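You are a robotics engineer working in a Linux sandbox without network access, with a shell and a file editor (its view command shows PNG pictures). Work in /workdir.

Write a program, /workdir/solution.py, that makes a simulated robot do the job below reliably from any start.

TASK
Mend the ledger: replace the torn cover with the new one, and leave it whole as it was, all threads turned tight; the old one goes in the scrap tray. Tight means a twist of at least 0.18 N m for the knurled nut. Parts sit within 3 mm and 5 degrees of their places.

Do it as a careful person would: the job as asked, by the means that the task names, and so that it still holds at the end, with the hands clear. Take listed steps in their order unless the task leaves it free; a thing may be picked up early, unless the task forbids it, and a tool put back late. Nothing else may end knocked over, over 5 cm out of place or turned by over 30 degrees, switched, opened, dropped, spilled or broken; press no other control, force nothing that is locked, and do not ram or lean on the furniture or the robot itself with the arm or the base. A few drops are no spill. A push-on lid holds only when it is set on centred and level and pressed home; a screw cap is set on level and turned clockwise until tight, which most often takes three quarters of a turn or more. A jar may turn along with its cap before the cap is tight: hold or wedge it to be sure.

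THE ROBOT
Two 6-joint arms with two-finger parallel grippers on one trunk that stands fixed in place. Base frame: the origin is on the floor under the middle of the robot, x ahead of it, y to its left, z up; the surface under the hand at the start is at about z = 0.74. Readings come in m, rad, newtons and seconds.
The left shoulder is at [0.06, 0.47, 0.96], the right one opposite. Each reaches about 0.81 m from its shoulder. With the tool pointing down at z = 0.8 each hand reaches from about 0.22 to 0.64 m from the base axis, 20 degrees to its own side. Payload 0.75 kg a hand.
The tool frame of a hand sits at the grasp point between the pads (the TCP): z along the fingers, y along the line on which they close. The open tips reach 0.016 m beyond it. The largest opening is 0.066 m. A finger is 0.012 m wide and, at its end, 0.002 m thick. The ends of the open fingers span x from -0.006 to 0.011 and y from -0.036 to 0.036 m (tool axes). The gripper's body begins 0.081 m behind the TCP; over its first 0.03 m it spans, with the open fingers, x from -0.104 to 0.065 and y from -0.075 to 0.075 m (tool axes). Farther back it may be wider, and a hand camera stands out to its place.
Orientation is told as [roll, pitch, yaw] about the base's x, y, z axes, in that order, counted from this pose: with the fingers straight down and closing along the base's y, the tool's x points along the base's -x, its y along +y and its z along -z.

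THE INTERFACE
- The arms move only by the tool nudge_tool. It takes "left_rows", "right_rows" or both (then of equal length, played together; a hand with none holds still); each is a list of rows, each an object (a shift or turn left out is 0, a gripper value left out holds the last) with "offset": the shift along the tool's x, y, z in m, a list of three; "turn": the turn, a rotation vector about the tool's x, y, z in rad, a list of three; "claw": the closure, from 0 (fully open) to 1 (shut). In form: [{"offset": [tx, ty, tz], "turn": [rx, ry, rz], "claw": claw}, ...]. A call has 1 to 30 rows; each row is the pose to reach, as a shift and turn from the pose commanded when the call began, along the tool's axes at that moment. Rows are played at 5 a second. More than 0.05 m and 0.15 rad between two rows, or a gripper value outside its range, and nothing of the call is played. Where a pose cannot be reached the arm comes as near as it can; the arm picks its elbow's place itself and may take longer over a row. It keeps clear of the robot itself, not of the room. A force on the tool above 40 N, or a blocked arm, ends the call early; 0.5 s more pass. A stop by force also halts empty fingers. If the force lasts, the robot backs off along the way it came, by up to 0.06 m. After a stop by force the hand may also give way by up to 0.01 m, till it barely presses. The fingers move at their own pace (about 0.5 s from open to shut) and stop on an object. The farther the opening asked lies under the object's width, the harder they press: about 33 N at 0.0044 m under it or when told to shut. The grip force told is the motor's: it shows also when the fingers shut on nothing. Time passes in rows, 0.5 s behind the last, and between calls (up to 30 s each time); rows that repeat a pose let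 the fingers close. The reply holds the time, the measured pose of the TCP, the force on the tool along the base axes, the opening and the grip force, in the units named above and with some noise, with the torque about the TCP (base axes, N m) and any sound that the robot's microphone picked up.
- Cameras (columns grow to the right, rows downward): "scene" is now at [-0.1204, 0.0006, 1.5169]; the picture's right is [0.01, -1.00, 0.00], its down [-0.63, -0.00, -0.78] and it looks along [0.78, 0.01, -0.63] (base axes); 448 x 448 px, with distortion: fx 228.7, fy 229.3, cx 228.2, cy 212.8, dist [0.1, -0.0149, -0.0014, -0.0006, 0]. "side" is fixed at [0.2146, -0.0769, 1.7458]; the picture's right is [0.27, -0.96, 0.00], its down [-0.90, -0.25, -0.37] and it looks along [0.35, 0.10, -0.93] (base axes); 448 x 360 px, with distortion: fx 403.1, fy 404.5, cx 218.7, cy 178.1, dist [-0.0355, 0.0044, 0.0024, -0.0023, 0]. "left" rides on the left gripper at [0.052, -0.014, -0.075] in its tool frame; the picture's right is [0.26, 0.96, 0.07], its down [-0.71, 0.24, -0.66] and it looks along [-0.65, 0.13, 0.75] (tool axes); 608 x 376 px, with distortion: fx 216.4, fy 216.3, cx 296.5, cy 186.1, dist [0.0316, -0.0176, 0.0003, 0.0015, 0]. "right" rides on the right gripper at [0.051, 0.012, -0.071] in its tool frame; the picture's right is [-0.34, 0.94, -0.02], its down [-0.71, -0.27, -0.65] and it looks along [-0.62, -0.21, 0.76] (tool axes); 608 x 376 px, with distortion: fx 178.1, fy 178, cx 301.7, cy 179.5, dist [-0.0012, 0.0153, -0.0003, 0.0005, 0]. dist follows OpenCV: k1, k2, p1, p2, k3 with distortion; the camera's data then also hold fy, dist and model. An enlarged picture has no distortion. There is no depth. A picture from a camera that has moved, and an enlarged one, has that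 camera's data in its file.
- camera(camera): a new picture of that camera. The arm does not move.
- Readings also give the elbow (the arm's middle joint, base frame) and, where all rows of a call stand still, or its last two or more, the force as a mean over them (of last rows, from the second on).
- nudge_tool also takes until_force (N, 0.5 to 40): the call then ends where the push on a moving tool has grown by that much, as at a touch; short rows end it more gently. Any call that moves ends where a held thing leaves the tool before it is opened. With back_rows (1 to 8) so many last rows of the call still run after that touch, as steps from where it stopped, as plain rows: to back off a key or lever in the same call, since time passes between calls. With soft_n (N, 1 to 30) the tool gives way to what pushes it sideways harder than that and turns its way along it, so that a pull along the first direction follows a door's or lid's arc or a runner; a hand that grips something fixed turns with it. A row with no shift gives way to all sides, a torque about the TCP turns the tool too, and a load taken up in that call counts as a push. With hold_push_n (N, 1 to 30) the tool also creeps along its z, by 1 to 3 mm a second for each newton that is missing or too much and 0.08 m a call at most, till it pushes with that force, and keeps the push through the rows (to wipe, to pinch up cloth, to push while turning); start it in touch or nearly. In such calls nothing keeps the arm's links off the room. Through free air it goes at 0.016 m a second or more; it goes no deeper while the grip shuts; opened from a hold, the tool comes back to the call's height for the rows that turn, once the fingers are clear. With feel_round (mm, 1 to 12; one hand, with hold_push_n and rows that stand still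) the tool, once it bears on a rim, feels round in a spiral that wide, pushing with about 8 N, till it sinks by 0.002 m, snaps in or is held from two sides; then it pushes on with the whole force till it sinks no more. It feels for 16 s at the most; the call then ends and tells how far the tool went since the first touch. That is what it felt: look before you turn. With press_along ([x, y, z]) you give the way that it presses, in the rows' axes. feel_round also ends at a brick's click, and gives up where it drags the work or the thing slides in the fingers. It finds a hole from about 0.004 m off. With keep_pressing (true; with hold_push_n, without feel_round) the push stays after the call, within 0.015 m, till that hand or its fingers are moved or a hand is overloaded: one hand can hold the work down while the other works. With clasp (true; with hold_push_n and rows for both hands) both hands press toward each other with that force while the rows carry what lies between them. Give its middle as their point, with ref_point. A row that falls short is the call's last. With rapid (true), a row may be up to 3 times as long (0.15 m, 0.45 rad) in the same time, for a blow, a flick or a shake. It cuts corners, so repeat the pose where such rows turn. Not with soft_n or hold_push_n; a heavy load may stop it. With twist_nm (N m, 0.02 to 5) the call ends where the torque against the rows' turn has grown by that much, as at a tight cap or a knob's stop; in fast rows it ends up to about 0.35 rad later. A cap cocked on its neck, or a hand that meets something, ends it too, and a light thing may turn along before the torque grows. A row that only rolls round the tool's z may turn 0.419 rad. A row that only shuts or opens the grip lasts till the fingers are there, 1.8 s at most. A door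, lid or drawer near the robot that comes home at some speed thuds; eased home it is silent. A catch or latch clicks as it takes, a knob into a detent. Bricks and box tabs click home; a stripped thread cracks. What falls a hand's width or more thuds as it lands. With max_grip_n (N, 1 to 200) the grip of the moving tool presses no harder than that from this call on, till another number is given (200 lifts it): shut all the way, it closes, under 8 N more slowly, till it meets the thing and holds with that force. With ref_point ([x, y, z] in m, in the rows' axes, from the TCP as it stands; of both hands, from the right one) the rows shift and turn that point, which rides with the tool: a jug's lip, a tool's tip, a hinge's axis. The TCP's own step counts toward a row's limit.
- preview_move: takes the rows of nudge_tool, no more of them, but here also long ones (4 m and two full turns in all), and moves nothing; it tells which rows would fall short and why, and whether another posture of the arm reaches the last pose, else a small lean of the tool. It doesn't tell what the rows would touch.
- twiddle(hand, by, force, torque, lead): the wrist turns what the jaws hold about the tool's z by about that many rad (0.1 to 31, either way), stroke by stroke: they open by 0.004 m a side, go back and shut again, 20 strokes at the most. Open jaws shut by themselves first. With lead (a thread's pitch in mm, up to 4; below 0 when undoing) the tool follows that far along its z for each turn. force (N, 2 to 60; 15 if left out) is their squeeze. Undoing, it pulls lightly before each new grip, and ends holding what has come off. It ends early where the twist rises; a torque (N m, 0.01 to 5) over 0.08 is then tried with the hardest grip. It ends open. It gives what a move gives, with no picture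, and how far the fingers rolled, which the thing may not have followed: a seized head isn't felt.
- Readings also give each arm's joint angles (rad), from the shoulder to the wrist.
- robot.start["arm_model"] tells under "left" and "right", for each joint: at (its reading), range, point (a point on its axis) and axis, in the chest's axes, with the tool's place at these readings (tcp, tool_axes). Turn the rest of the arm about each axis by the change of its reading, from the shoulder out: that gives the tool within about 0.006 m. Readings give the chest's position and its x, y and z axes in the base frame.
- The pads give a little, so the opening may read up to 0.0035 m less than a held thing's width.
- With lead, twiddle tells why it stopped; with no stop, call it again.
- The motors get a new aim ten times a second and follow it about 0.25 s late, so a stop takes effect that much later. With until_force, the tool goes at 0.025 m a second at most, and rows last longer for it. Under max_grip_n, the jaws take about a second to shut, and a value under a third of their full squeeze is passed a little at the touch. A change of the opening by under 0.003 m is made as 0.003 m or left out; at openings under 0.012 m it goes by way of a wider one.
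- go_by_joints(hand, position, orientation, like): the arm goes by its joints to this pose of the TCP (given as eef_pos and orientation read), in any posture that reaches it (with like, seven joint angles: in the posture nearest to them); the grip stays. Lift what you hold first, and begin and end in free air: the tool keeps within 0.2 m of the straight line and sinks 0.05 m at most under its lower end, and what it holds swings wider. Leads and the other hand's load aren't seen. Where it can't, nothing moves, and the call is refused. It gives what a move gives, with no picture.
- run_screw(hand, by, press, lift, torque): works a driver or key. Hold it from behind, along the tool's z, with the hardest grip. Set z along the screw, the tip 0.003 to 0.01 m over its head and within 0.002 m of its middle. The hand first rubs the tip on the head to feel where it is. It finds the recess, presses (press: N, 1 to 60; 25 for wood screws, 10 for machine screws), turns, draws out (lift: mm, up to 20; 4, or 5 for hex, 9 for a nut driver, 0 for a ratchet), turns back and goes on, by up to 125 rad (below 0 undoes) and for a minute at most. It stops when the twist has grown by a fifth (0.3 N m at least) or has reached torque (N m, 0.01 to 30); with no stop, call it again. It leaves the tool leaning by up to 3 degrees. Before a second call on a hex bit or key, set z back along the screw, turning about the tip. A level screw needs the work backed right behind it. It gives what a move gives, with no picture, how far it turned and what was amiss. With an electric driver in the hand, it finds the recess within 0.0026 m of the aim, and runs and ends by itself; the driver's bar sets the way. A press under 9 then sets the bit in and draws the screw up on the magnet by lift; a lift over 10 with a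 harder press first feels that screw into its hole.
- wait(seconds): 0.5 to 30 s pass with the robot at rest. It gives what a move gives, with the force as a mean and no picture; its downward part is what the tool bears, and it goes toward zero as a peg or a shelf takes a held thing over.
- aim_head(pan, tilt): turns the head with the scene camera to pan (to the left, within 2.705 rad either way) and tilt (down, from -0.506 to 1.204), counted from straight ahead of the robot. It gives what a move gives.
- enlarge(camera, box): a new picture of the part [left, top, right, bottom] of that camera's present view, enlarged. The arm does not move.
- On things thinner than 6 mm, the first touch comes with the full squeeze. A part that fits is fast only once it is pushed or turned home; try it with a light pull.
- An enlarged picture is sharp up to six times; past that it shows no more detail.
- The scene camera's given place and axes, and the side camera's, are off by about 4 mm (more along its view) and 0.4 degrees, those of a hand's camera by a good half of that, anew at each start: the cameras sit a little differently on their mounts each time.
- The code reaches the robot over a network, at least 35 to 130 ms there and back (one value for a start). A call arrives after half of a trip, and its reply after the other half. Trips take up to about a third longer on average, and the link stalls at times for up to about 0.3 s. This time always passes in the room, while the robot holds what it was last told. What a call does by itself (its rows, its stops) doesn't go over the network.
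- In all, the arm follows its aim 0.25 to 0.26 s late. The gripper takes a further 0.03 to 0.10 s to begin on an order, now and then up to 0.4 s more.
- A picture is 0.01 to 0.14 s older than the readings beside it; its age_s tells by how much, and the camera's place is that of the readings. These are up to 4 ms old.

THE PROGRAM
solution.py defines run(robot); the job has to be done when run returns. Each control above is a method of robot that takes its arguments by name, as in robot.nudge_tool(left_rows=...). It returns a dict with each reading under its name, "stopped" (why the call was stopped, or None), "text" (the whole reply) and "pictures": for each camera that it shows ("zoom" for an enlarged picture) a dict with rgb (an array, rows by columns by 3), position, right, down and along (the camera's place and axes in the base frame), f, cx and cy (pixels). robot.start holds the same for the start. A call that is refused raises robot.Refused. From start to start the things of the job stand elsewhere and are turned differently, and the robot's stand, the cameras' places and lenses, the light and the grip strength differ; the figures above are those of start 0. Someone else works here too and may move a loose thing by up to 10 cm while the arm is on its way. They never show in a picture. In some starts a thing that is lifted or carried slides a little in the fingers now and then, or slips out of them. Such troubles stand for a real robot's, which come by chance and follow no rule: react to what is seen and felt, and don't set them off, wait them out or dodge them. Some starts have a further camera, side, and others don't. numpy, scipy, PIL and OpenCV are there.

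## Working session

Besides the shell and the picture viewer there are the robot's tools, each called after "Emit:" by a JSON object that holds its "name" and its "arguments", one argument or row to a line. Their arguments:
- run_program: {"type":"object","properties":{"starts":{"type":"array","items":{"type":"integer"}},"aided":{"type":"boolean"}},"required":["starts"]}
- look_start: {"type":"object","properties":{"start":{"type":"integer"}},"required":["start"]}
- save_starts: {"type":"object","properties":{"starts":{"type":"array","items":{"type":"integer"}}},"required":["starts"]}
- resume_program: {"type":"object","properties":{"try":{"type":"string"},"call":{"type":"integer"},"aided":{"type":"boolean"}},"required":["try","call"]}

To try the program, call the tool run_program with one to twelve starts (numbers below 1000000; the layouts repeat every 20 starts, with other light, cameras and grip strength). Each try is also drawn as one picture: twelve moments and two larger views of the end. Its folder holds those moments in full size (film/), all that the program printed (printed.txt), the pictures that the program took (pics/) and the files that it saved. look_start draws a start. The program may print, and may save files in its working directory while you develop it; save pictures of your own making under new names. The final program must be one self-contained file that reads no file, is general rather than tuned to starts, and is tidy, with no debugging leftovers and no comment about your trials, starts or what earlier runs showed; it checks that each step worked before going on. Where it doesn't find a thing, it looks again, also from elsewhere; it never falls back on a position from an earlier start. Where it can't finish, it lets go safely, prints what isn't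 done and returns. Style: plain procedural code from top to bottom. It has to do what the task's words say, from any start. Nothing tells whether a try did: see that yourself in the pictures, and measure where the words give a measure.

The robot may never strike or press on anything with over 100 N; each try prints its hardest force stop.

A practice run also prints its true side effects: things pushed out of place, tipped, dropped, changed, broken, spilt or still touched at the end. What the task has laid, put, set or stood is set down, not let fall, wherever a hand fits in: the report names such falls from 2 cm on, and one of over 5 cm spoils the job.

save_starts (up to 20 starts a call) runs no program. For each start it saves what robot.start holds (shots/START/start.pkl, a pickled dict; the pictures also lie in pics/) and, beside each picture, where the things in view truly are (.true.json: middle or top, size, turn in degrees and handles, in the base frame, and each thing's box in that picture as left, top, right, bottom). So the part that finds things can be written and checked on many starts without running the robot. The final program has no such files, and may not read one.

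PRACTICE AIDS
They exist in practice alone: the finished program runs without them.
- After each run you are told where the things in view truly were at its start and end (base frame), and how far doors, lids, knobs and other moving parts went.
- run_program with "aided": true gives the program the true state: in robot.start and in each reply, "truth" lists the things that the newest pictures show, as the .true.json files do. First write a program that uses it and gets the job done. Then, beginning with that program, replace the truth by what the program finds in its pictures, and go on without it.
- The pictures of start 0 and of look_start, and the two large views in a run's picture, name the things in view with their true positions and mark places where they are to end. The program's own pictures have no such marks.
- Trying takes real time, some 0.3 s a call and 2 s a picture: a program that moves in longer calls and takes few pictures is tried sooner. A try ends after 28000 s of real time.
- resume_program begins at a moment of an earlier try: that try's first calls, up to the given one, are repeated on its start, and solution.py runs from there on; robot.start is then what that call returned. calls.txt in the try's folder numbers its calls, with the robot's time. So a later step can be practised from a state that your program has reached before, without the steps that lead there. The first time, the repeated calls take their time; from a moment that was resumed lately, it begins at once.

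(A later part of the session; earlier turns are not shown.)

View /workdir/runs/063_start337/film.png

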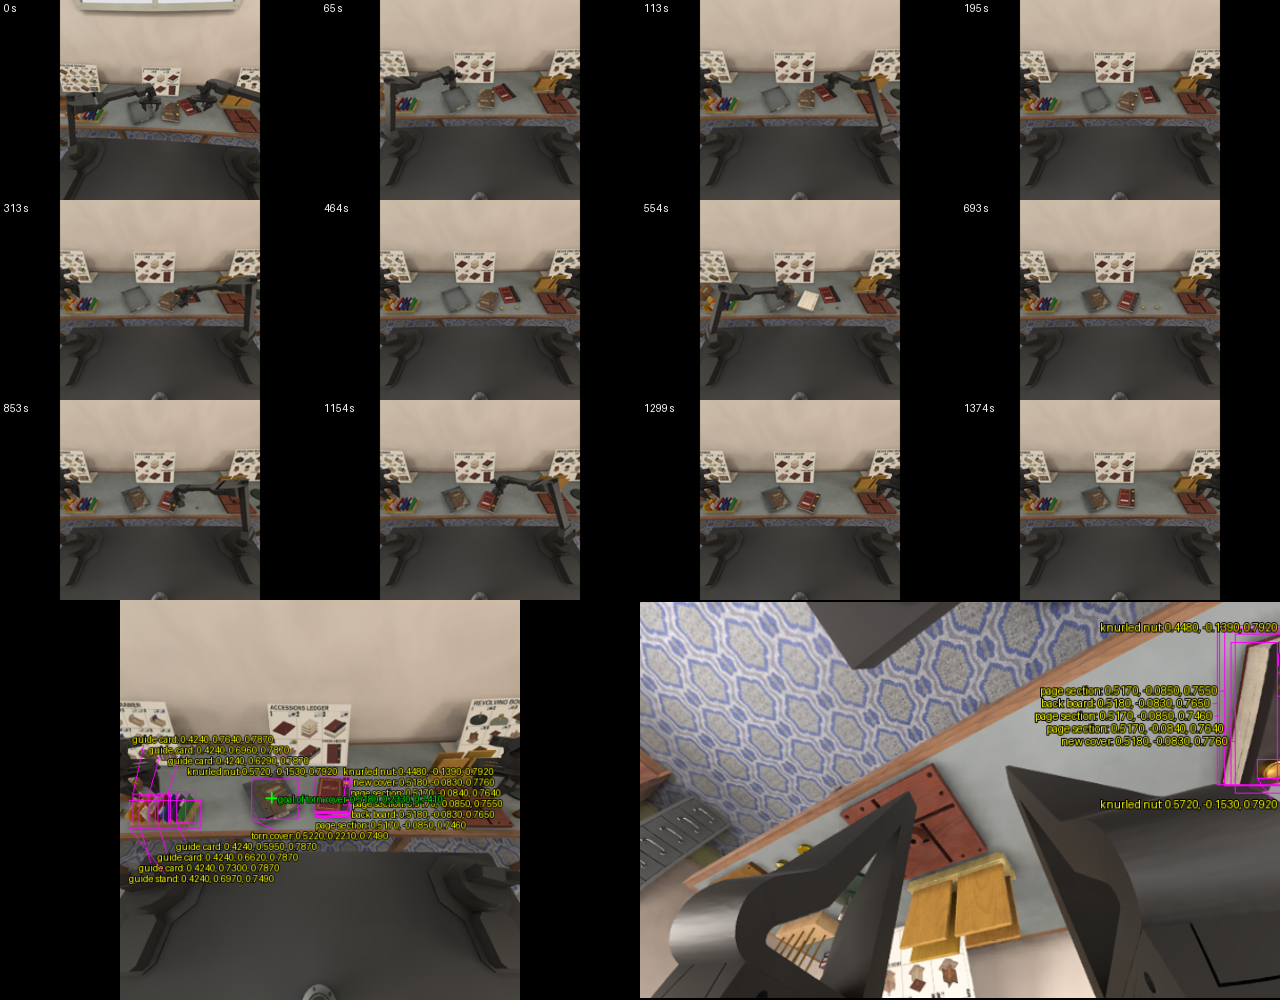

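Emit:
{"name": "run_program", "arguments": {
  "starts": [340,341,342,343,344,345,346,347,348,349]
}}

```text
start 340: the program ran to its end; ended at 1333 s after 922 calls; force stops 0; side effects: none; picture: runs/064_start340/film.png
truly, at the start (base frame, m): back board middle [0.547, -0.125, 0.772], turned -79.0 degrees; page section middle [0.547, -0.127, 0.751], turned -79.0 degrees; page section middle [0.547, -0.127, 0.76], turned -79.0 degrees; new cover middle [0.577, -0.276, 0.748], turned -85.0 degrees; knurled nut middle [0.495, -0.201, 0.801], turned -79.0 degrees; knurled nut middle [0.623, -0.177, 0.802], turned -144.0 degrees; torn cover middle [0.547, -0.125, 0.783], turned -79.0 degrees; scrap tray top [0.544, 0.266, 0.743], turned -95.0 degrees; scrap tray middle [0.544, 0.266, 0.756], turned -95.0 degrees
truly, at the end (base frame, m): back board middle [0.548, -0.127, 0.769], turned -79.0 degrees; page section middle [0.549, -0.128, 0.749], turned -79.0 degrees; page section middle [0.549, -0.128, 0.758], turned -79.0 degrees; page section middle [0.549, -0.128, 0.767], turned -79.0 degrees; new cover middle [0.548, -0.126, 0.781], turned -79.0 degrees; knurled nut middle [0.497, -0.204, 0.797], turned -122.0 degrees; knurled nut middle [0.625, -0.179, 0.797], turned -179.0 degrees; torn cover middle [0.544, 0.254, 0.752], turned 86.0 degrees; scrap tray top [0.544, 0.266, 0.743], turned -95.0 degrees; guide card middle [0.465, 0.54, 0.795], turned -90.0 degrees; guide card middle [0.465, 0.577, 0.795], turned -90.0 degrees; guide card middle [0.465, 0.615, 0.795], turned -90.0 degrees; guide card middle [0.465, 0.652, 0.795], turned -90.0 degrees; guide card middle [0.465, 0.69, 0.795], turned -90.0 degrees; guide stand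 middle [0.465, 0.654, 0.753], turned -90.0 degrees; guide card middle [0.465, 0.727, 0.795], turned -90.0 degrees

start 341: the program ran to its end; ended at 1405 s after 1046 calls; force stops 0; side effects: none; picture: runs/064_start341/film.png
truly, at the start (base frame, m): back board middle [0.448, -0.148, 0.781], turned -113.0 degrees; page section middle [0.448, -0.15, 0.76], turned -113.0 degrees; page section middle [0.448, -0.15, 0.77], turned -113.0 degrees; page section middle [0.448, -0.149, 0.779], turned -113.0 degrees; new cover middle [0.499, -0.337, 0.757], turned -84.0 degrees; knurled nut middle [0.361, -0.184, 0.812], turned -163.0 degrees; knurled nut middle [0.483, -0.236, 0.813], turned 130.0 degrees; torn cover middle [0.448, -0.148, 0.793], turned -113.0 degrees; scrap tray top [0.491, 0.244, 0.752], turned -102.0 degrees; scrap tray middle [0.491, 0.244, 0.766], turned -102.0 degrees
truly, at the end (base frame, m): back board middle [0.436, -0.162, 0.779], turned -115.0 degrees; page section middle [0.434, -0.164, 0.758], turned -114.0 degrees; page section middle [0.434, -0.164, 0.767], turned -114.0 degrees; page section middle [0.434, -0.164, 0.777], turned -114.0 degrees; new cover middle [0.436, -0.163, 0.79], turned -114.0 degrees; knurled nut middle [0.347, -0.196, 0.807], turned 133.0 degrees; knurled nut middle [0.468, -0.252, 0.807], turned 81.0 degrees; torn cover middle [0.493, 0.237, 0.761], turned 78.0 degrees; scrap tray top [0.491, 0.244, 0.752], turned -102.0 degrees; guide card middle [0.426, 0.557, 0.798], turned -96.0 degrees; guide card middle [0.43, 0.591, 0.798], turned -96.0 degrees; guide card middle [0.433, 0.624, 0.798], turned -96.0 degrees; guide card middle [0.437, 0.657, 0.798], turned -96.0 degrees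; guide card middle [0.441, 0.69, 0.798], turned -96.0 degrees; guide stand middle [0.437, 0.658, 0.761], turned -96.0 degrees; partition middle [0.477, -0.712, 0.831], turned -96.0 degrees
Setback: the right hand was stopped: stopped in row 10 (right hand): the held thing left the tool; the commanded pose is now the measured one

start 342: the program ran to its end; ended at 1270 s after 948 calls; force stops 0; side effects: none; picture: runs/064_start342/film.png
truly, at the start (base frame, m): back board middle [0.519, -0.246, 0.779], turned -79.0 degrees; page section middle [0.519, -0.248, 0.759], turned -79.0 degrees; page section middle [0.519, -0.248, 0.769], turned -79.0 degrees; page section middle [0.519, -0.248, 0.778], turned -79.0 degrees; new cover middle [0.616, -0.31, 0.755], turned -102.0 degrees; knurled nut middle [0.469, -0.321, 0.806], turned -79.0 degrees; knurled nut middle [0.593, -0.297, 0.807], turned 30.0 degrees; torn cover middle [0.519, -0.246, 0.79], turned -79.0 degrees; scrap tray top [0.484, 0.165, 0.751], turned -66.0 degrees; scrap tray middle [0.484, 0.165, 0.765], turned -66.0 degrees; partition middle [0.626, -0.646, 0.831], turned -89.0 degrees; grooved shelf middle [0.45, -0.675, 0.767], turned -102.0 degrees; partition middle [0.673, -0.645, 0.831], turned -89.0 degrees
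truly, at the end (base frame, m): back board middle [0.519, -0.247, 0.775], turned -79.0 degrees; page section middle [0.519, -0.248, 0.755], turned -79.0 degrees; page section middle [0.519, -0.248, 0.764], turned -79.0 degrees; page section middle [0.519, -0.248, 0.774], turned -79.0 degrees; new cover middle [0.519, -0.247, 0.786], turned -79.0 degrees; knurled nut middle [0.469, -0.321, 0.802], turned -95.0 degrees; knurled nut middle [0.593, -0.298, 0.802], turned 14.0 degrees; torn cover middle [0.488, 0.153, 0.759], turned 114.0 degrees; scrap tray top [0.484, 0.165, 0.751], turned -66.0 degrees; guide card middle [0.405, 0.602, 0.796], turned -89.0 degrees; guide card middle [0.404, 0.636, 0.796], turned -89.0 degrees; guide card middle [0.403, 0.669, 0.796], turned -89.0 degrees; guide card middle [0.403, 0.702, 0.796], turned -89.0 degrees; guide card middle [0.402, 0.736, 0.796], turned -89.0 degrees; guide stand middle [0.403, 0.704, 0.759], turned -89.0 degrees; guide card middle [0.401, 0.769, 0.796], turned -89.0 degrees
Setback: the right hand was stopped: stopped in row 14 (right hand): the held thing left the tool; the commanded pose is now the measured one

start 343: the program ran to its end; ended at 1436 s after 1015 calls; force stops 0; side effects: none; picture: runs/064_start343/film.png
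truly, at the start (base frame, m): back board middle [0.493, -0.123, 0.775], turned -76.0 degrees; page section middle [0.494, -0.125, 0.754], turned -76.0 degrees; page section middle [0.494, -0.125, 0.763], turned -76.0 degrees; page section middle [0.494, -0.125, 0.773], turned -76.0 degrees; new cover middle [0.497, -0.22, 0.749], turned -69.0 degrees; knurled nut middle [0.446, -0.203, 0.802], turned -76.0 degrees; knurled nut middle [0.573, -0.172, 0.802], turned -76.0 degrees; torn cover middle [0.493, -0.123, 0.786], turned -76.0 degrees; scrap tray top [0.462, 0.215, 0.745], turned -71.0 degrees; scrap tray middle [0.462, 0.215, 0.758], turned -71.0 degrees
truly, at the end (base frame, m): back board middle [0.494, -0.123, 0.771], turned -76.0 degrees; page section middle [0.496, -0.124, 0.75], turned -76.0 degrees; page section middle [0.496, -0.124, 0.759], turned -76.0 degrees; page section middle [0.496, -0.124, 0.769], turned -76.0 degrees; new cover middle [0.494, -0.124, 0.782], turned -76.0 degrees; knurled nut middle [0.447, -0.203, 0.798], turned 149.0 degrees; knurled nut middle [0.574, -0.171, 0.798], turned 101.0 degrees; torn cover middle [0.464, 0.204, 0.753], turned 109.0 degrees; scrap tray top [0.462, 0.215, 0.745], turned -71.0 degrees; guide card middle [0.332, 0.578, 0.794], turned -84.0 degrees; guide card middle [0.328, 0.613, 0.794], turned -84.0 degrees; guide card middle [0.324, 0.649, 0.794], turned -84.0 degrees; guide card middle [0.32, 0.685, 0.794], turned -84.0 degrees; guide card middle [0.316, 0.72, 0.794], turned -84.0 degrees; guide stand middle [0.32, 0.686, 0.754], turned -84.0 degrees; guide card middle [0.312, 0.756, 0.794], turned -84.0 degrees
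Setback: the right hand was stopped: stopped in row 20 (right hand): the held thing left the tool; the commanded pose is now the measured one
Setback: the right hand was stopped: stopped in row 9 (right hand): the held thing left the tool; the commanded pose is now the measured one

start 344: the program ran to its end; ended at 1368 s after 1000 calls; force stops 0; side effects: none; picture: runs/064_start344/film.png
truly, at the start (base frame, m): back board middle [0.414, -0.066, 0.775], turned -82.0 degrees; page section middle [0.415, -0.067, 0.756], turned -82.0 degrees; page section middle [0.415, -0.067, 0.765], turned -82.0 degrees; new cover middle [0.452, -0.14, 0.751], turned -73.0 degrees; knurled nut middle [0.362, -0.135, 0.803], turned -74.0 degrees; knurled nut middle [0.483, -0.119, 0.803], turned -148.0 degrees; torn cover middle [0.414, -0.066, 0.786], turned -82.0 degrees; scrap tray top [0.434, 0.426, 0.748], turned -62.0 degrees; scrap tray middle [0.434, 0.426, 0.762], turned -62.0 degrees
truly, at the end (base frame, m): back board middle [0.417, -0.066, 0.771], turned -82.0 degrees; page section middle [0.417, -0.066, 0.752], turned -82.0 degrees; page section middle [0.417, -0.066, 0.761], turned -82.0 degrees; page section middle [0.417, -0.066, 0.77], turned -82.0 degrees; new cover middle [0.417, -0.066, 0.782], turned -82.0 degrees; knurled nut middle [0.364, -0.135, 0.797], turned 139.0 degrees; knurled nut middle [0.486, -0.119, 0.797], turned 66.0 degrees; torn cover middle [0.437, 0.419, 0.756], turned 119.0 degrees; scrap tray top [0.434, 0.426, 0.748], turned -62.0 degrees; guide card middle [0.32, 0.692, 0.795], turned -84.0 degrees; guide card middle [0.316, 0.726, 0.795], turned -84.0 degrees; guide card middle [0.313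, 0.761, 0.795], turned -84.0 degrees; scrap tray middle [0.434, 0.426, 0.762], turned -62.0 degrees; grooved shelf middle [0.469, -0.602, 0.764], turned -82.0 degrees; guide card middle [0.309, 0.795, 0.795], turned -84.0 degrees; guide stand middle [0.309, 0.797, 0.756], turned -84.0 degrees
Setback: the right hand was stopped: stopped in row 6 (right hand): the held thing left the tool; the commanded pose is now the measured one

start 345: the program ran to its end; ended at 1262 s after 931 calls; force stops 0; side effects: none; picture: runs/064_start345/film.png
truly, at the start (base frame, m): back board middle [0.462, -0.11, 0.765], turned -84.0 degrees; page section middle [0.462, -0.111, 0.744], turned -84.0 degrees; page section middle [0.462, -0.111, 0.754], turned -84.0 degrees; page section middle [0.462, -0.111, 0.763], turned -84.0 degrees; new cover middle [0.495, -0.151, 0.74], turned -89.0 degrees; knurled nut middle [0.405, -0.181, 0.794], turned 179.0 degrees; knurled nut middle [0.532, -0.168, 0.792], turned -84.0 degrees; torn cover middle [0.462, -0.11, 0.776], turned -84.0 degrees; scrap tray top [0.462, 0.22, 0.736], turned -72.0 degrees; scrap tray middle [0.462, 0.22, 0.75], turned -72.0 degrees
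truly, at the end (base frame, m): back board middle [0.464, -0.11, 0.761], turned -84.0 degrees; page section middle [0.464, -0.111, 0.74], turned -84.0 degrees; page section middle [0.464, -0.111, 0.75], turned -84.0 degrees; page section middle [0.464, -0.111, 0.759], turned -84.0 degrees; new cover middle [0.464, -0.111, 0.772], turned -84.0 degrees; knurled nut middle [0.407, -0.181, 0.788], turned 141.0 degrees; knurled nut middle [0.535, -0.168, 0.788], turned -129.0 degrees; torn cover middle [0.462, 0.212, 0.744], turned 108.0 degrees; scrap tray top [0.462, 0.22, 0.736], turned -72.0 degrees; guide card middle [0.356, 0.624, 0.786], turned -84.0 degrees; guide card middle [0.352, 0.661, 0.786], turned -84.0 degrees; guide card middle [0.348, 0.698, 0.786], turned -84.0 degrees; guide card middle [0.345, 0.734, 0.786], turned -84.0 degrees; guide card middle [0.341, 0.771, 0.786], turned -84.0 degrees; guide stand middle [0.345, 0.736, 0.745], turned -84.0 degrees; guide card middle [0.337, 0.808, 0.786], turned -84.0 degrees

start 346: the program ran to its end; ended at 1387 s after 1012 calls; force stops 0; side effects: none; picture: runs/064_start346/film.png
truly, at the start (base frame, m): back board middle [0.437, -0.03, 0.778], turned -74.0 degrees; page section middle [0.438, -0.032, 0.758], turned -74.0 degrees; page section middle [0.438, -0.032, 0.767], turned -74.0 degrees; page section middle [0.438, -0.031, 0.776], turned -74.0 degrees; new cover middle [0.434, -0.175, 0.755], turned -75.0 degrees; knurled nut middle [0.395, -0.107, 0.807], turned -34.0 degrees; knurled nut middle [0.514, -0.073, 0.806], turned 74.0 degrees; torn cover middle [0.437, -0.03, 0.789], turned -74.0 degrees; scrap tray top [0.567, 0.321, 0.751], turned -100.0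 degrees; leaflet middle [0.756, -0.077, 0.871], turned -106.0 degrees
truly, at the end (base frame, m): back board middle [0.441, -0.033, 0.776], turned -74.0 degrees; page section middle [0.441, -0.034, 0.756], turned -74.0 degrees; page section middle [0.441, -0.034, 0.765], turned -74.0 degrees; page section middle [0.441, -0.034, 0.774], turned -74.0 degrees; new cover middle [0.441, -0.033, 0.786], turned -74.0 degrees; knurled nut middle [0.399, -0.111, 0.802], turned -102.0 degrees; knurled nut middle [0.518, -0.077, 0.802], turned 7.0 degrees; torn cover middle [0.569, 0.315, 0.759], turned 81.0 degrees; scrap tray top [0.567, 0.321, 0.751], turned -100.0 degrees; guide card middle [0.445, 0.643, 0.804], turned -95.0 degrees; guide card middle [0.448, 0.682, 0.804], turned -95.0 degrees; partition middle [0.527, -0.61, 0.829], turned -95.0 degrees; grooved shelf middle [0.352, -0.702, 0.768], turned -102.0 degrees; guide card middle [0.451, 0.721, 0.804], turned -95.0 degrees; partition middle [0.572, -0.615, 0.829], turned -95.0 degrees; guide card middle [0.455, 0.759, 0.804], turned -95.0 degrees

start 347: the program ran to its end; ended at 1239 s after 877 calls; force stops 0; side effects: none; picture: runs/064_start347/film.png
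truly, at the start (base frame, m): back board middle [0.436, -0.129, 0.759], turned -78.0 degrees; page section middle [0.437, -0.131, 0.739], turned -78.0 degrees; page section middle [0.437, -0.131, 0.748], turned -78.0 degrees; new cover middle [0.456, -0.306, 0.738], turned -81.0 degrees; knurled nut middle [0.387, -0.206, 0.787], turned -146.0 degrees; knurled nut middle [0.512, -0.179, 0.786], turned 20.0 degrees; torn cover middle [0.436, -0.129, 0.77], turned -78.0 degrees; scrap tray top [0.489, 0.216, 0.734], turned -89.0 degrees; scrap tray middle [0.489, 0.216, 0.746], turned -89.0 degrees
truly, at the end (base frame, m): back board middle [0.432, -0.135, 0.759], turned -81.0 degrees; page section middle [0.432, -0.137, 0.739], turned -81.0 degrees; page section middle [0.432, -0.137, 0.748], turned -81.0 degrees; page section middle [0.432, -0.136, 0.757], turned -81.0 degrees; new cover middle [0.431, -0.136, 0.77], turned -81.0 degrees; knurled nut middle [0.379, -0.209, 0.786], turned -160.0 degrees; knurled nut middle [0.505, -0.189, 0.786], turned -11.0 degrees; torn cover middle [0.488, 0.201, 0.742], turned 91.0 degrees; scrap tray top [0.489, 0.216, 0.734], turned -89.0 degrees; guide card middle [0.419, 0.542, 0.786], turned -93.0 degrees; guide card middle [0.416, 0.504, 0.786], turned -93.0 degrees; guide card middle [0.414, 0.466, 0.786], turned -93.0 degrees; guide card middle [0.421, 0.579, 0.786], turned -93.0 degrees; guide card middle [0.423, 0.617, 0.786], turned -93.0 degrees; guide card middle [0.426, 0.655, 0.786], turned -93.0 degrees; guide stand middle [0.421, 0.579, 0.744], turned -93.0 degrees
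Setback: the right hand was stopped: stopped in row 12 (right hand): the held thing left the tool; the commanded pose is now the measured one

start 348: the program ran to its end; ended at 1217 s after 880 calls; force stops 0; side effects: none; picture: runs/064_start348/film.png
truly, at the start (base frame, m): back board middle [0.427, -0.06, 0.763], turned -82.0 degrees; page section middle [0.428, -0.062, 0.743], turned -82.0 degrees; page section middle [0.428, -0.062, 0.752], turned -82.0 degrees; new cover middle [0.532, -0.136, 0.739], turned -73.0 degrees; knurled nut middle [0.372, -0.134, 0.793], turned -82.0 degrees; knurled nut middle [0.502, -0.115, 0.794], turned 54.0 degrees; torn cover middle [0.427, -0.059, 0.775], turned -82.0 degrees; scrap tray top [0.417, 0.276, 0.734], turned -77.0 degrees; scrap tray middle [0.417, 0.276, 0.746], turned -77.0 degrees
truly, at the end (base frame, m): back board middle [0.431, -0.062, 0.76], turned -82.0 degrees; page section middle [0.43, -0.063, 0.739], turned -82.0 degrees; page section middle [0.43, -0.063, 0.748], turned -82.0 degrees; page section middle [0.43, -0.063, 0.758], turned -82.0 degrees; new cover middle [0.43, -0.063, 0.771], turned -82.0 degrees; knurled nut middle [0.376, -0.138, 0.787], turned 90.0 degrees; knurled nut middle [0.505, -0.119, 0.787], turned -125.0 degrees; torn cover middle [0.422, 0.263, 0.742], turned 103.0 degrees; scrap tray top [0.417, 0.276, 0.734], turned -77.0 degrees; guide card middle [0.306, 0.67, 0.783], turned -87.0 degrees; guide card middle [0.303, 0.706, 0.783], turned -87.0 degrees; guide card middle [0.301, 0.742, 0.783], turned -87.0 degrees; grooved shelf middle [0.416, -0.647, 0.751], turned -87.0 degrees; partition middle [0.573, -0.565, 0.812], turned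 -87.0 degrees; guide card middle [0.299, 0.777, 0.783], turned -87.0 degrees; guide stand middle [0.299, 0.779, 0.743], turned -87.0 degrees
Setback: the first nut isn't where it should be

start 349: the program ran to its end; ended at 1381 s after 1023 calls; force stops 0; side effects: none; picture: runs/064_start349/film.png
truly, at the start (base frame, m): back board middle [0.47, -0.127, 0.763], turned -96.0 degrees; page section middle [0.47, -0.128, 0.744], turned -96.0 degrees; page section middle [0.47, -0.128, 0.753], turned -96.0 degrees; page section middle [0.47, -0.128, 0.761], turned -96.0 degrees; new cover middle [0.444, -0.33, 0.743], turned -79.0 degrees; knurled nut middle [0.403, -0.183, 0.789], turned -96.0 degrees; knurled nut middle [0.525, -0.195, 0.789], turned -96.0 degrees; torn cover middle [0.47, -0.127, 0.774], turned -96.0 degrees; scrap tray top [0.535, 0.224, 0.739], turned -70.0 degrees; partition middle [0.628, -0.638, 0.818], turned -89.0 degrees; partition middle [0.674, -0.636, 0.818], turned -89.0 degrees; scrap tray middle [0.535, 0.224, 0.752], turned -70.0 degrees
truly, at the end (base frame, m): back board middle [0.472, -0.127, 0.763], turned -95.0 degrees; page section middle [0.471, -0.128, 0.744], turned -95.0 degrees; page section middle [0.471, -0.128, 0.753], turned -95.0 degrees; page section middle [0.471, -0.128, 0.761], turned -95.0 degrees; new cover middle [0.471, -0.128, 0.774], turned -96.0 degrees; knurled nut middle [0.405, -0.184, 0.789], turned 128.0 degrees; knurled nut middle [0.527, -0.196, 0.789], turned 79.0 degrees; torn cover middle [0.535, 0.222, 0.747], turned 110.0 degrees; scrap tray top [0.535, 0.224, 0.739], turned -70.0 degrees; guide card middle [0.412, 0.599, 0.793], turned -89.0 degrees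; guide card middle [0.412, 0.638, 0.793], turned -89.0 degrees; guide card middle [0.411, 0.677, 0.793], turned -89.0 degrees; guide card middle [0.41, 0.716, 0.793], turned -89.0 degrees; guide card middle [0.41, 0.755, 0.793], turned -89.0 degrees; guide stand middle [0.41, 0.716, 0.749], turned -89.0 degrees; grooved shelf middle [0.45, -0.713, 0.754], turned -98.0 degrees
Setback: the right hand was stopped: stopped in row 1 (right hand): the held thing left the tool; the commanded pose is now the measured one
Setback: the right hand was stopped: stopped in row 10 (right hand): the held thing left the tool; the commanded pose is now the measured one
Setback: the first nut isn't where it should be
```

```bash
cd /workdir; ls runs/064_start341; head -5 runs/064_start341/calls.txt | cut -c1-300; for s in 341 342 343 344 347 349; do echo == $s; grep -n "left the tool" runs/064_start$s/calls.txt | cut -c1-260; done
```

```text
calls.txt
film
film.png
pics
printed.txt
solution.py
1 2.1 s go_by_joints
2 3.5 s go_by_joints
3 4.7 s aim_head
4 4.7 s camera
5 4.8 s enlarge
== 341
== 342
== 343
== 344
== 347
== 349
```

```bash
cd /workdir/dev; cat src/d_arm.py src/e_motion.py src/h_handling.py
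```

```text
# ---------------------------------------------------------------- the arms

SHOULDER = {"left": np.array([0.06, 0.47, 0.96]), "right": np.array([0.06, -0.47, 0.96])}
UPPER_ARM = (0.05955, 0.0, 0.3)
FOREARM = 0.3
WRIST = 0.19974

# What separates a reading from the truth, each at its likely extent: the arm's footing (6),
# the joints' zeros (6), the sag of shoulder and elbow (2) and the camera's mount (6).
FLAW_SPREAD = np.array([0.01] * 3 + [0.006] * 3 + [0.012, 0.02, 0.02, 0.035, 0.035, 0.035]
                       + [0.01] * 2 + [0.002, 0.002, 0.004] + [0.004] * 3)
flaws = {hand: np.zeros(len(FLAW_SPREAD)) for hand in SHOULDER}
readings = {}


def tool_pose(hand, joints):
    return (pose_of(SHOULDER[hand], joints[0] * UP) @ about(y=joints[1])
            @ pose_of(UPPER_ARM, (0, joints[2], 0)) @ pose_of(FOREARM * UP, joints[3] * UP)
            @ about(y=joints[4]) @ pose_of(WRIST * UP, joints[5] * UP))


def wrist_from_shoulder(hand, pose):
    return pose[..., :3, 3] - WRIST * pose[..., :3, 2] - SHOULDER[hand]


def joints_for(hand, pose):
    x, y, z = wrist_from_shoulder(hand, pose)
    upper, crook = norm(UPPER_ARM), np.arctan2(UPPER_ARM[0], UPPER_ARM[2])
    bend = np.arccos(min((x * x + y * y + z * z - upper ** 2 - FOREARM ** 2) / (2 * upper * FOREARM), 1))
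    swing = np.arctan2(y, x)
    lean = np.arctan2(np.hypot(x, y), z) - np.arctan2(FOREARM * np.sin(bend), upper + FOREARM * np.cos(bend))
    rest = about(y=-lean - bend) @ about(z=-swing) @ pose
    side = np.copysign(1, readings[hand + "_joint angles"][5])
    return np.array([swing, lean - crook, bend + crook, np.arctan2(side * rest[1, 2], side * rest[0, 2]),
                     side * tilt_of(rest), np.arctan2(side * rest[2, 1], -side * rest[2, 0])])


def joint_flaws(flaw, joints):
    forearm = np.sin(joints[1] + joints[2])
    return flaw[6:12] + np.array([0, flaw[12] * (np.sin(joints[1] + 0.2) + 0.5 * forearm), flaw[13] * forearm, 0, 0, 0])


def true_pose(hand, read, flaw):
    joints = joints_for(hand, read)
    return pose_of(flaw[:3], flaw[3:6]) @ tool_pose(hand, joints + joint_flaws(flaw, joints))


def read_joints(hand, pose):
    """The joint readings at which the hand truly has this pose."""
    flaw = flaws[hand]
    joints = joints_for(hand, inv(pose_of(flaw[:3], flaw[3:6])) @ pose)
    return joints - joint_flaws(flaw, joints - joint_flaws(flaw, joints))


def read_pose(hand):
    roll, pitch, yaw = readings[hand + "_orientation"]
    return at(*readings[hand + "_eef_pos"]) @ about(z=yaw) @ about(y=pitch) @ about(x=roll) @ DOWN


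def hand_pose(hand):
    return true_pose(hand, read_pose(hand), flaws[hand])


def opening(hand):
    return readings[hand + "_gripper_width"]


def camera_pose(hand, view, flaw):
    return true_pose(hand, view["read"], flaw) @ view["mount"] @ pose_of(flaw[14:17], flaw[17:])


def hand_view(hand, picture):
    """A hand camera's picture at its true pose, with the fingers masked out."""
    view = view_of(picture)
    view["read"] = read_pose(hand)
    view["mount"] = inv(view["read"]) @ view["pose"]
    view["pose"] = camera_pose(hand, view, flaws[hand])
    finger = np.vstack([block(-0.008, 0.013, -0.002, 0.005, 0.018, 0.018),
                        block(-0.016, 0.021, -0.002, 0.04, -0.03, -0.07)])
    carriage = block(-0.02, 0.021, 0, 0.075, -0.055, -0.075)
    for corners in (finger, carriage):
        for side in (-1, 1):
            spots = pixels(view, (corners + (0, opening(hand) / 2, 0)) * (1, side, 1), view["mount"])
            cv2.fillConvexPoly(view["clear"], cv2.convexHull(spots.astype(np.int32)), 0)
    return view


def sightings(view, names, shift, turn):
    """The edge points found in a view whose own pose is in doubt: on the things, and in the picture."""
    places, share, count = fit([view], names, freedom(view["pose"], [shift] * 3, [turn] * 3), place)
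    if share < 0.42 or count < 20:
        return None
    edges = expected_edges(view, names, places)
    gaps, found = match_edges(view, edges, 3)
    return {"view": view, "share": share, "name": edges["name"], "normal": edges["normal"],
            "point": carry(place[names[0]] @ inv(places[names[0]]), edges["point"]),
            "spot": pixels(view, edges["point"]) + gaps[:, None] * edges["normal"],
            "weight": found * np.sqrt(0.1 * edges["weight"]) / edge_noise(edges)}


def solve_flaws(hand, seen, groups):
    """Find the arm's flaws and the things' places that explain all sightings at once."""
    splits = np.cumsum([len(FLAW_SPREAD)] + [len(ways) for _, ways in groups])

    def misses(unknowns):
        flaw, *amounts = np.split(unknowns, splits)
        motions = {name: np.eye(4) for name in place}
        for (names, ways), amount in zip(groups, amounts):
            motions = moved(motions, names, ways, amount)
        result = []
        for sight in seen:
            points = sight["point"].copy()
            for name, motion in motions.items():
                points[sight["name"] == name] = carry(motion, points[sight["name"] == name])
            spots = pixels(sight["view"], points, camera_pose(hand, sight["view"], flaw * FLAW_SPREAD))
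            result.append(((spots - sight["spot"]) * sight["normal"]).sum(1) * sight["weight"])
        return result

    def softened(unknowns):
        miss = np.concatenate(misses(unknowns))
        return np.r_[miss / (1 + (miss / 0.5) ** 2) ** 0.3, unknowns]

    unknowns = least_squares(softened, np.zeros(splits[-1]), ftol=1e-4, max_nfev=60).x
    flaw, *amounts = np.split(unknowns, splits)
    flaws[hand] = flaw * FLAW_SPREAD
    for (names, ways), amount in zip(groups, amounts):
        accept(moved(place, names, ways, amount))
    return [np.median(abs(miss[miss != 0])) for miss in misses(unknowns)]


# ---------------------------------------------------------------- moving

FRICTION = np.array([0.0035, 0.012, 0.009, 0.005, 0.003, 0.007])
STIFFNESS = np.array([120.0, 240.0, 200.0, 45.0, 45.0, 18.0])
FULL_OPENING = 0.066
command = {}
held = {}
knocks = []


class Trouble(Exception):
    """A step has not worked."""


def act(control, **arguments):
    reply = control(**arguments)
    readings.update(reply)
    for hand, (name, in_hand) in held.items():
        place[name] = hand_pose(hand) @ in_hand
    return reply


def sag(joints):
    """How far its own weight bends the arm's joints past their aim."""
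    forearm = np.sin(joints[1] + joints[2])
    return np.array([0, 0.0167 * (np.sin(joints[1] + 0.2) + 0.5 * forearm), 0.01 * forearm, 0, 0, 0])


def resting(hand, joints):
    """The command under which the arm rests at these joint readings."""
    return tool_pose(hand, joints - sag(joints))


def leverage(hand, joints):
    """How the tool shifts and turns with each joint."""
    now = tool_pose(hand, joints)
    nearby = [tool_pose(hand, joints + 0.001 * one) for one in np.eye(6)]
    return np.transpose([np.r_[near[:3, 3] - now[:3, 3], turn_of(near @ inv(now))] for near in nearby]) / 0.001


def note_command(hand, goal, stopped):
    """Keep track of the commanded pose. Any stop but one on torque is a setback."""
    command[hand] = resting(hand, joints_for(hand, read_pose(hand))) if stopped else goal
    if stopped and "force" in stopped:
        knocks.append(hand)
    if stopped and "torque" not in stopped:
        raise Trouble(f"the {hand} hand was stopped: {stopped}")


def travel(robot, hand, pose):
    """Go through free air to a pose, roughly."""
    goal = resting(hand, read_joints(hand, pose))
    angles = Rotation.from_matrix((goal @ DOWN)[:3, :3]).as_euler("xyz")
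    reply = act(robot.go_by_joints, hand=hand, position=goal[:3, 3].tolist(), orientation=angles.tolist())
    note_command(hand, goal, reply["stopped"])


def eased(hand, last, goal, halvings=5):
    """The rows from one pose to the next; where the wrist is nearly straight, its swing needs short ones."""
    if not halvings or abs(wrap(joints_for(hand, goal)[3] - joints_for(hand, last)[3])) < 0.22:
        return [goal]
    middle = between(last, goal, 0.5)
    return eased(hand, last, middle, halvings - 1) + eased(hand, middle, goal, halvings - 1)


def play(robot, hand, goals, claws, **options):
    """Command these poses row by row; tells why the rows were stopped, or None."""
    for first in range(0, len(goals), 30):
        steps = [inv(command[hand]) @ goal for goal in goals[first:first + 30]]
        rows = [{"offset": step[:3, 3].tolist(), "turn": turn_of(step).tolist()} for step in steps]
        for row, claw in zip(rows, claws[first:]):
            if claw is not None:
                row["claw"] = claw
        reply = act(robot.nudge_tool, **{hand + "_rows": rows}, **options)
        note_command(hand, command[hand] @ steps[-1], reply["stopped"])
        if reply["stopped"]:
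            return reply["stopped"]
        if "out of reach" in reply["text"]:
            short = norm((command[hand] - read_pose(hand))[:3, 3])
            travel(robot, hand, hand_pose(hand))
            if short > 0.025:
                raise Trouble(f"the {hand} hand falls short of its aim")
    return None


def follow(robot, hand, path, push=(0, 0, 0), width=None, **options):
    """Run the joints along a path, each led by as much as its friction, its weight and the push hold it back.

    Given a width, the hand first stops pushing on whatever it touches and works its fingers.
    """
    path = np.array([joints_for(hand, read_pose(hand)), *path])
    claws = [] if width is None else [None, None, 1 - width / FULL_OPENING]
    goals = [resting(hand, path[0])] * len(claws)
    last = command[hand]
    for k, joints in enumerate(path):
        heading = path[min(k + 2, len(path) - 1)] - path[max(k - 2, 0)]
        lead = FRICTION * np.clip(heading / 0.0015, -1, 1) + push @ leverage(hand, joints)[:3] / STIFFNESS
        goals += eased(hand, last, tool_pose(hand, joints + lead - sag(joints)))
        last = goals[-1]
    return play(robot, hand, goals, claws, **options)


def glide(robot, hand, *poses, pace=0.02, **options):
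    """Move in straight lines through the poses, by pace metres a row."""
    path, last = [], hand_pose(hand)
    for pose in poses:
        step = inv(last) @ pose
        count = int(max(norm(step[:3, 3]) / pace, norm(turn_of(step)) / min(5 * pace, 0.1))) + 1
        path += [read_joints(hand, between(last, pose, (k + 1) / count)) for k in range(count)]
        last = pose
    return follow(robot, hand, path, **options)


def miss_of(hand, pose):
    now = hand_pose(hand)
    return np.r_[pose[:3, 3] - now[:3, 3], turn_of(pose @ inv(now))]


def creep(robot, hand, *poses, pace=0.003, **options):
    """Small moves that spare the arm's two stickiest joints, at the price of a slight lean."""
    joints = joints_for(hand, read_pose(hand))
    effect = leverage(hand, joints)[np.ix_([0, 1, 2, 5], [1, 3, 4, 5])]
    path, last = [], np.zeros(4)
    for pose in poses:
        miss = miss_of(hand, pose)[[0, 1, 2, 5]]
        for step in np.linspace(last, miss, int(norm((miss - last)[:3]) / pace) + 2)[1:]:
            path.append(joints + np.insert(np.linalg.solve(effect, step), [0, 1], 0))
        last = miss
    return follow(robot, hand, path, **options)


def settle(robot, hand, pose, within=0.001):
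    """Creep up to a pose till the hand is close enough."""
    for _ in range(4):
        if norm(miss_of(hand, pose)[:3] * (1, 1, 0.7)) > within:
            creep(robot, hand, pose)


def set_opening(robot, hand, width):
    follow(robot, hand, [], width=width, max_grip_n=200)


def facing(hand, spot):
    """The hand straight down at a spot, with its last joint in the middle."""
    x, y, _ = spot - SHOULDER[hand]
    return at(*spot) @ about(z=np.arctan2(y, x)) @ DOWN


def withdraw(robot, hand):
    """Lift a hand clear of everything on the table."""
    low = table["height"] + 0.12 - hand_pose(hand)[2, 3]
    if low > 0.015:
        glide(robot, hand, at(z=low) @ hand_pose(hand), pace=0.012)


def park(robot, hand):
    withdraw(robot, hand)
    travel(robot, hand, facing(hand, SHOULDER[hand] * (1, 1.1, 1) + (0.22, 0, 0.08)))

# ---------------------------------------------------------------- handling

CARRY_HEIGHT = 0.105
SPINE_OPENING = 0.047
NUT_GRIP = 0.0195
NUT_OPENING = 0.044
PADS = np.array([0.0027, 0.0, 0.0])


def sees(robot, hand, names, doubt=0.004, rise=0.0005, lean=0.003, widest=1, enough=0.5):
    """Tells whether things show near their known place in a new picture from the hand, and corrects that place."""
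    middle = at(*corners_of(names).mean(0)) @ about(z=yaw_of(place[names[0]]))
    ways = freedom(middle, (doubt, doubt, rise), (lean, lean, 0.03))
    places, share = best_fit(steady_view(robot, hand), names, ways, widest)
    if share > enough:
        accept(places)
    return share > enough


def look(robot, hand, names, **doubts):
    """Check and correct the place of things from a hand, if need be from a little farther off."""
    if not sees(robot, hand, names, **doubts):
        glide(robot, hand, within_reach(hand, hand_pose(hand) @ at(0.02, 0, -0.03)))
        if not sees(robot, hand, names, **doubts):
            raise Trouble(f"the {LABELS[names[0]]} isn't where it was")


def brass_view(robot, points):
    """A close view from the right hand that shows only hues, which the glints on brass hardly change."""
    act(robot.wait, seconds=0.5)
    view = snap(robot, "right", points)
    view["tone"] += 5 - view["tone"].mean(-1, keepdims=True)
    for key in ("tone", "clear"):
        view[key] = cv2.resize(view[key], None, fx=1 / 3, fy=1 / 3, interpolation=cv2.INTER_AREA)
    view["focal"], view["middle"] = view["focal"] / 3, (view["middle"] - 1) / 3
    return view


def see_brass(robot, name, doubt=0.003):
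    """Check and correct the place of a nut or a post in the right hand's view; its height only if that is far off."""
    margins = 1.5 * doubt * block(-1, 1, -1, 1, 0, 0)
    view = brass_view(robot, np.vstack([corners_of([name]) + margin for margin in margins]))
    places, share, count = fit([view], [name], freedom(place[name], (doubt, doubt, 0.002)), place)
    if share < 0.42 or count < 2.5:
        raise Trouble(f"the {LABELS[name]} isn't where it should be")
    rise = places[name][2, 3] - place[name][2, 3]
    if name.startswith("nut"):
        place[name] = at(z=rise - np.clip(rise, -0.0025, 0.0018)) @ place[name]
    was, now = corners_of([name]).mean(0), corners_of([name], places).mean(0)
    for part in book if name in book else [name]:
        place[part] = at(*shadow(now, view["pose"][:3, 3], was[2]) - was[:2]) @ place[part]


def raised(pose, height=CARRY_HEIGHT):
    """The pose, at least this high over the table."""
    return at(z=max(table["height"] + height - pose[2, 3], 0)) @ pose


def move_over(robot, hand, pose):
    """Up, across and down to a pose."""
    if overreach(hand, raised(pose)) > 0.013:
        raise Trouble(f"the work lies beyond the {hand} hand's reach")
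    if hand in held:
        glide(robot, hand, raised(hand_pose(hand)), raised(pose), pose, pace=0.016)
        return
    withdraw(robot, hand)
    travel(robot, hand, raised(pose, 0.13))
    glide(robot, hand, pose)


def note_grip(hand, name):
    held[hand] = (name, inv(hand_pose(hand)) @ place[name])


def grip(robot, hand, name):
    """Shut the fingers on a nut or a cover's spine."""
    set_opening(robot, hand, 0)
    check_grip(hand, name)
    note_grip(hand, name)


def has_grip(hand, name):
    width = (0.0258 if name.startswith("nut") else 0.0325) * size[name][0]
    return abs(opening(hand) - width) < 0.004


def check_grip(hand, name):
    if not has_grip(hand, name):
        raise Trouble(f"the fingers don't have the {LABELS[name]}")


def let_go(robot, hand, width):
    held.pop(hand, None)
    set_opening(robot, hand, width)


def holding_at(hand, pose):
    """The hand's pose that gives what it holds this pose."""
    return pose @ inv(held[hand][1])


def nut_over(spot):
    """The right hand's pose that brings the underside of the nut in it to a spot."""
    return facing("right", spot) @ at(*-held["right"][1][:3, 3])


def touch_down(robot, hand, pose):
    """Lower the hand to a pose and on, till what it holds bears on something."""
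    glide(robot, hand, at(z=0.006) @ pose, pace=0.008)
    for depth in np.arange(0.003, 0.016, 0.003):
        goal = at(z=-depth) @ pose
        creep(robot, hand, goal)
        if miss_of(hand, goal)[2] < -0.0022:
            follow(robot, hand, [])
            return
    raise Trouble(f"nothing bears the {LABELS[held[hand][0]]}")


def circle_down(robot, seat, first, last, radius, twist=0.0):
    """Sink from one height over a seat to another in widening circles, so that a hole finds its post."""
    turns = [at(share * radius * np.cos(k), share * radius * np.sin(k), first + share * (last - first))
             @ seat @ about(z=twist * np.sin(0.6 * k)) for k, share in enumerate(np.linspace(0.15, 1, 22))]
    creep(robot, "right", *turns, at(z=last - 0.0005) @ seat, pace=0.004)


def roll_path(spot, angle, pace):
    """The right arm's joints as the last one turns to an angle and the wrist keeps the nut's axis at a spot."""
    pivot = held["right"][1][:3, 3] if "right" in held else PADS
    joints, start = joints_for("right", read_pose("right")), hand_pose("right")
    effect = leverage("right", joints)[:3, [1, 3, 4]]
    drift = spot - carry(start, pivot)
    drift[2] *= abs(drift[2]) > 0.0015
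    turn, path = angle - joints[5], []
    for share in np.linspace(0, 1, int(abs(turn) / pace) + 2)[1:]:
        orbit = carry(start @ about(z=share * turn), pivot) - carry(start, pivot)
        shoulder, swing, pitch = np.linalg.solve(effect, share * drift - orbit)
        path.append(joints + (0, shoulder, 0, swing, pitch, share * turn))
    return path


def spin(robot, spot, angle, **options):
    return follow(robot, "right", roll_path(spot, angle, 0.36), rapid=True, **options)
```

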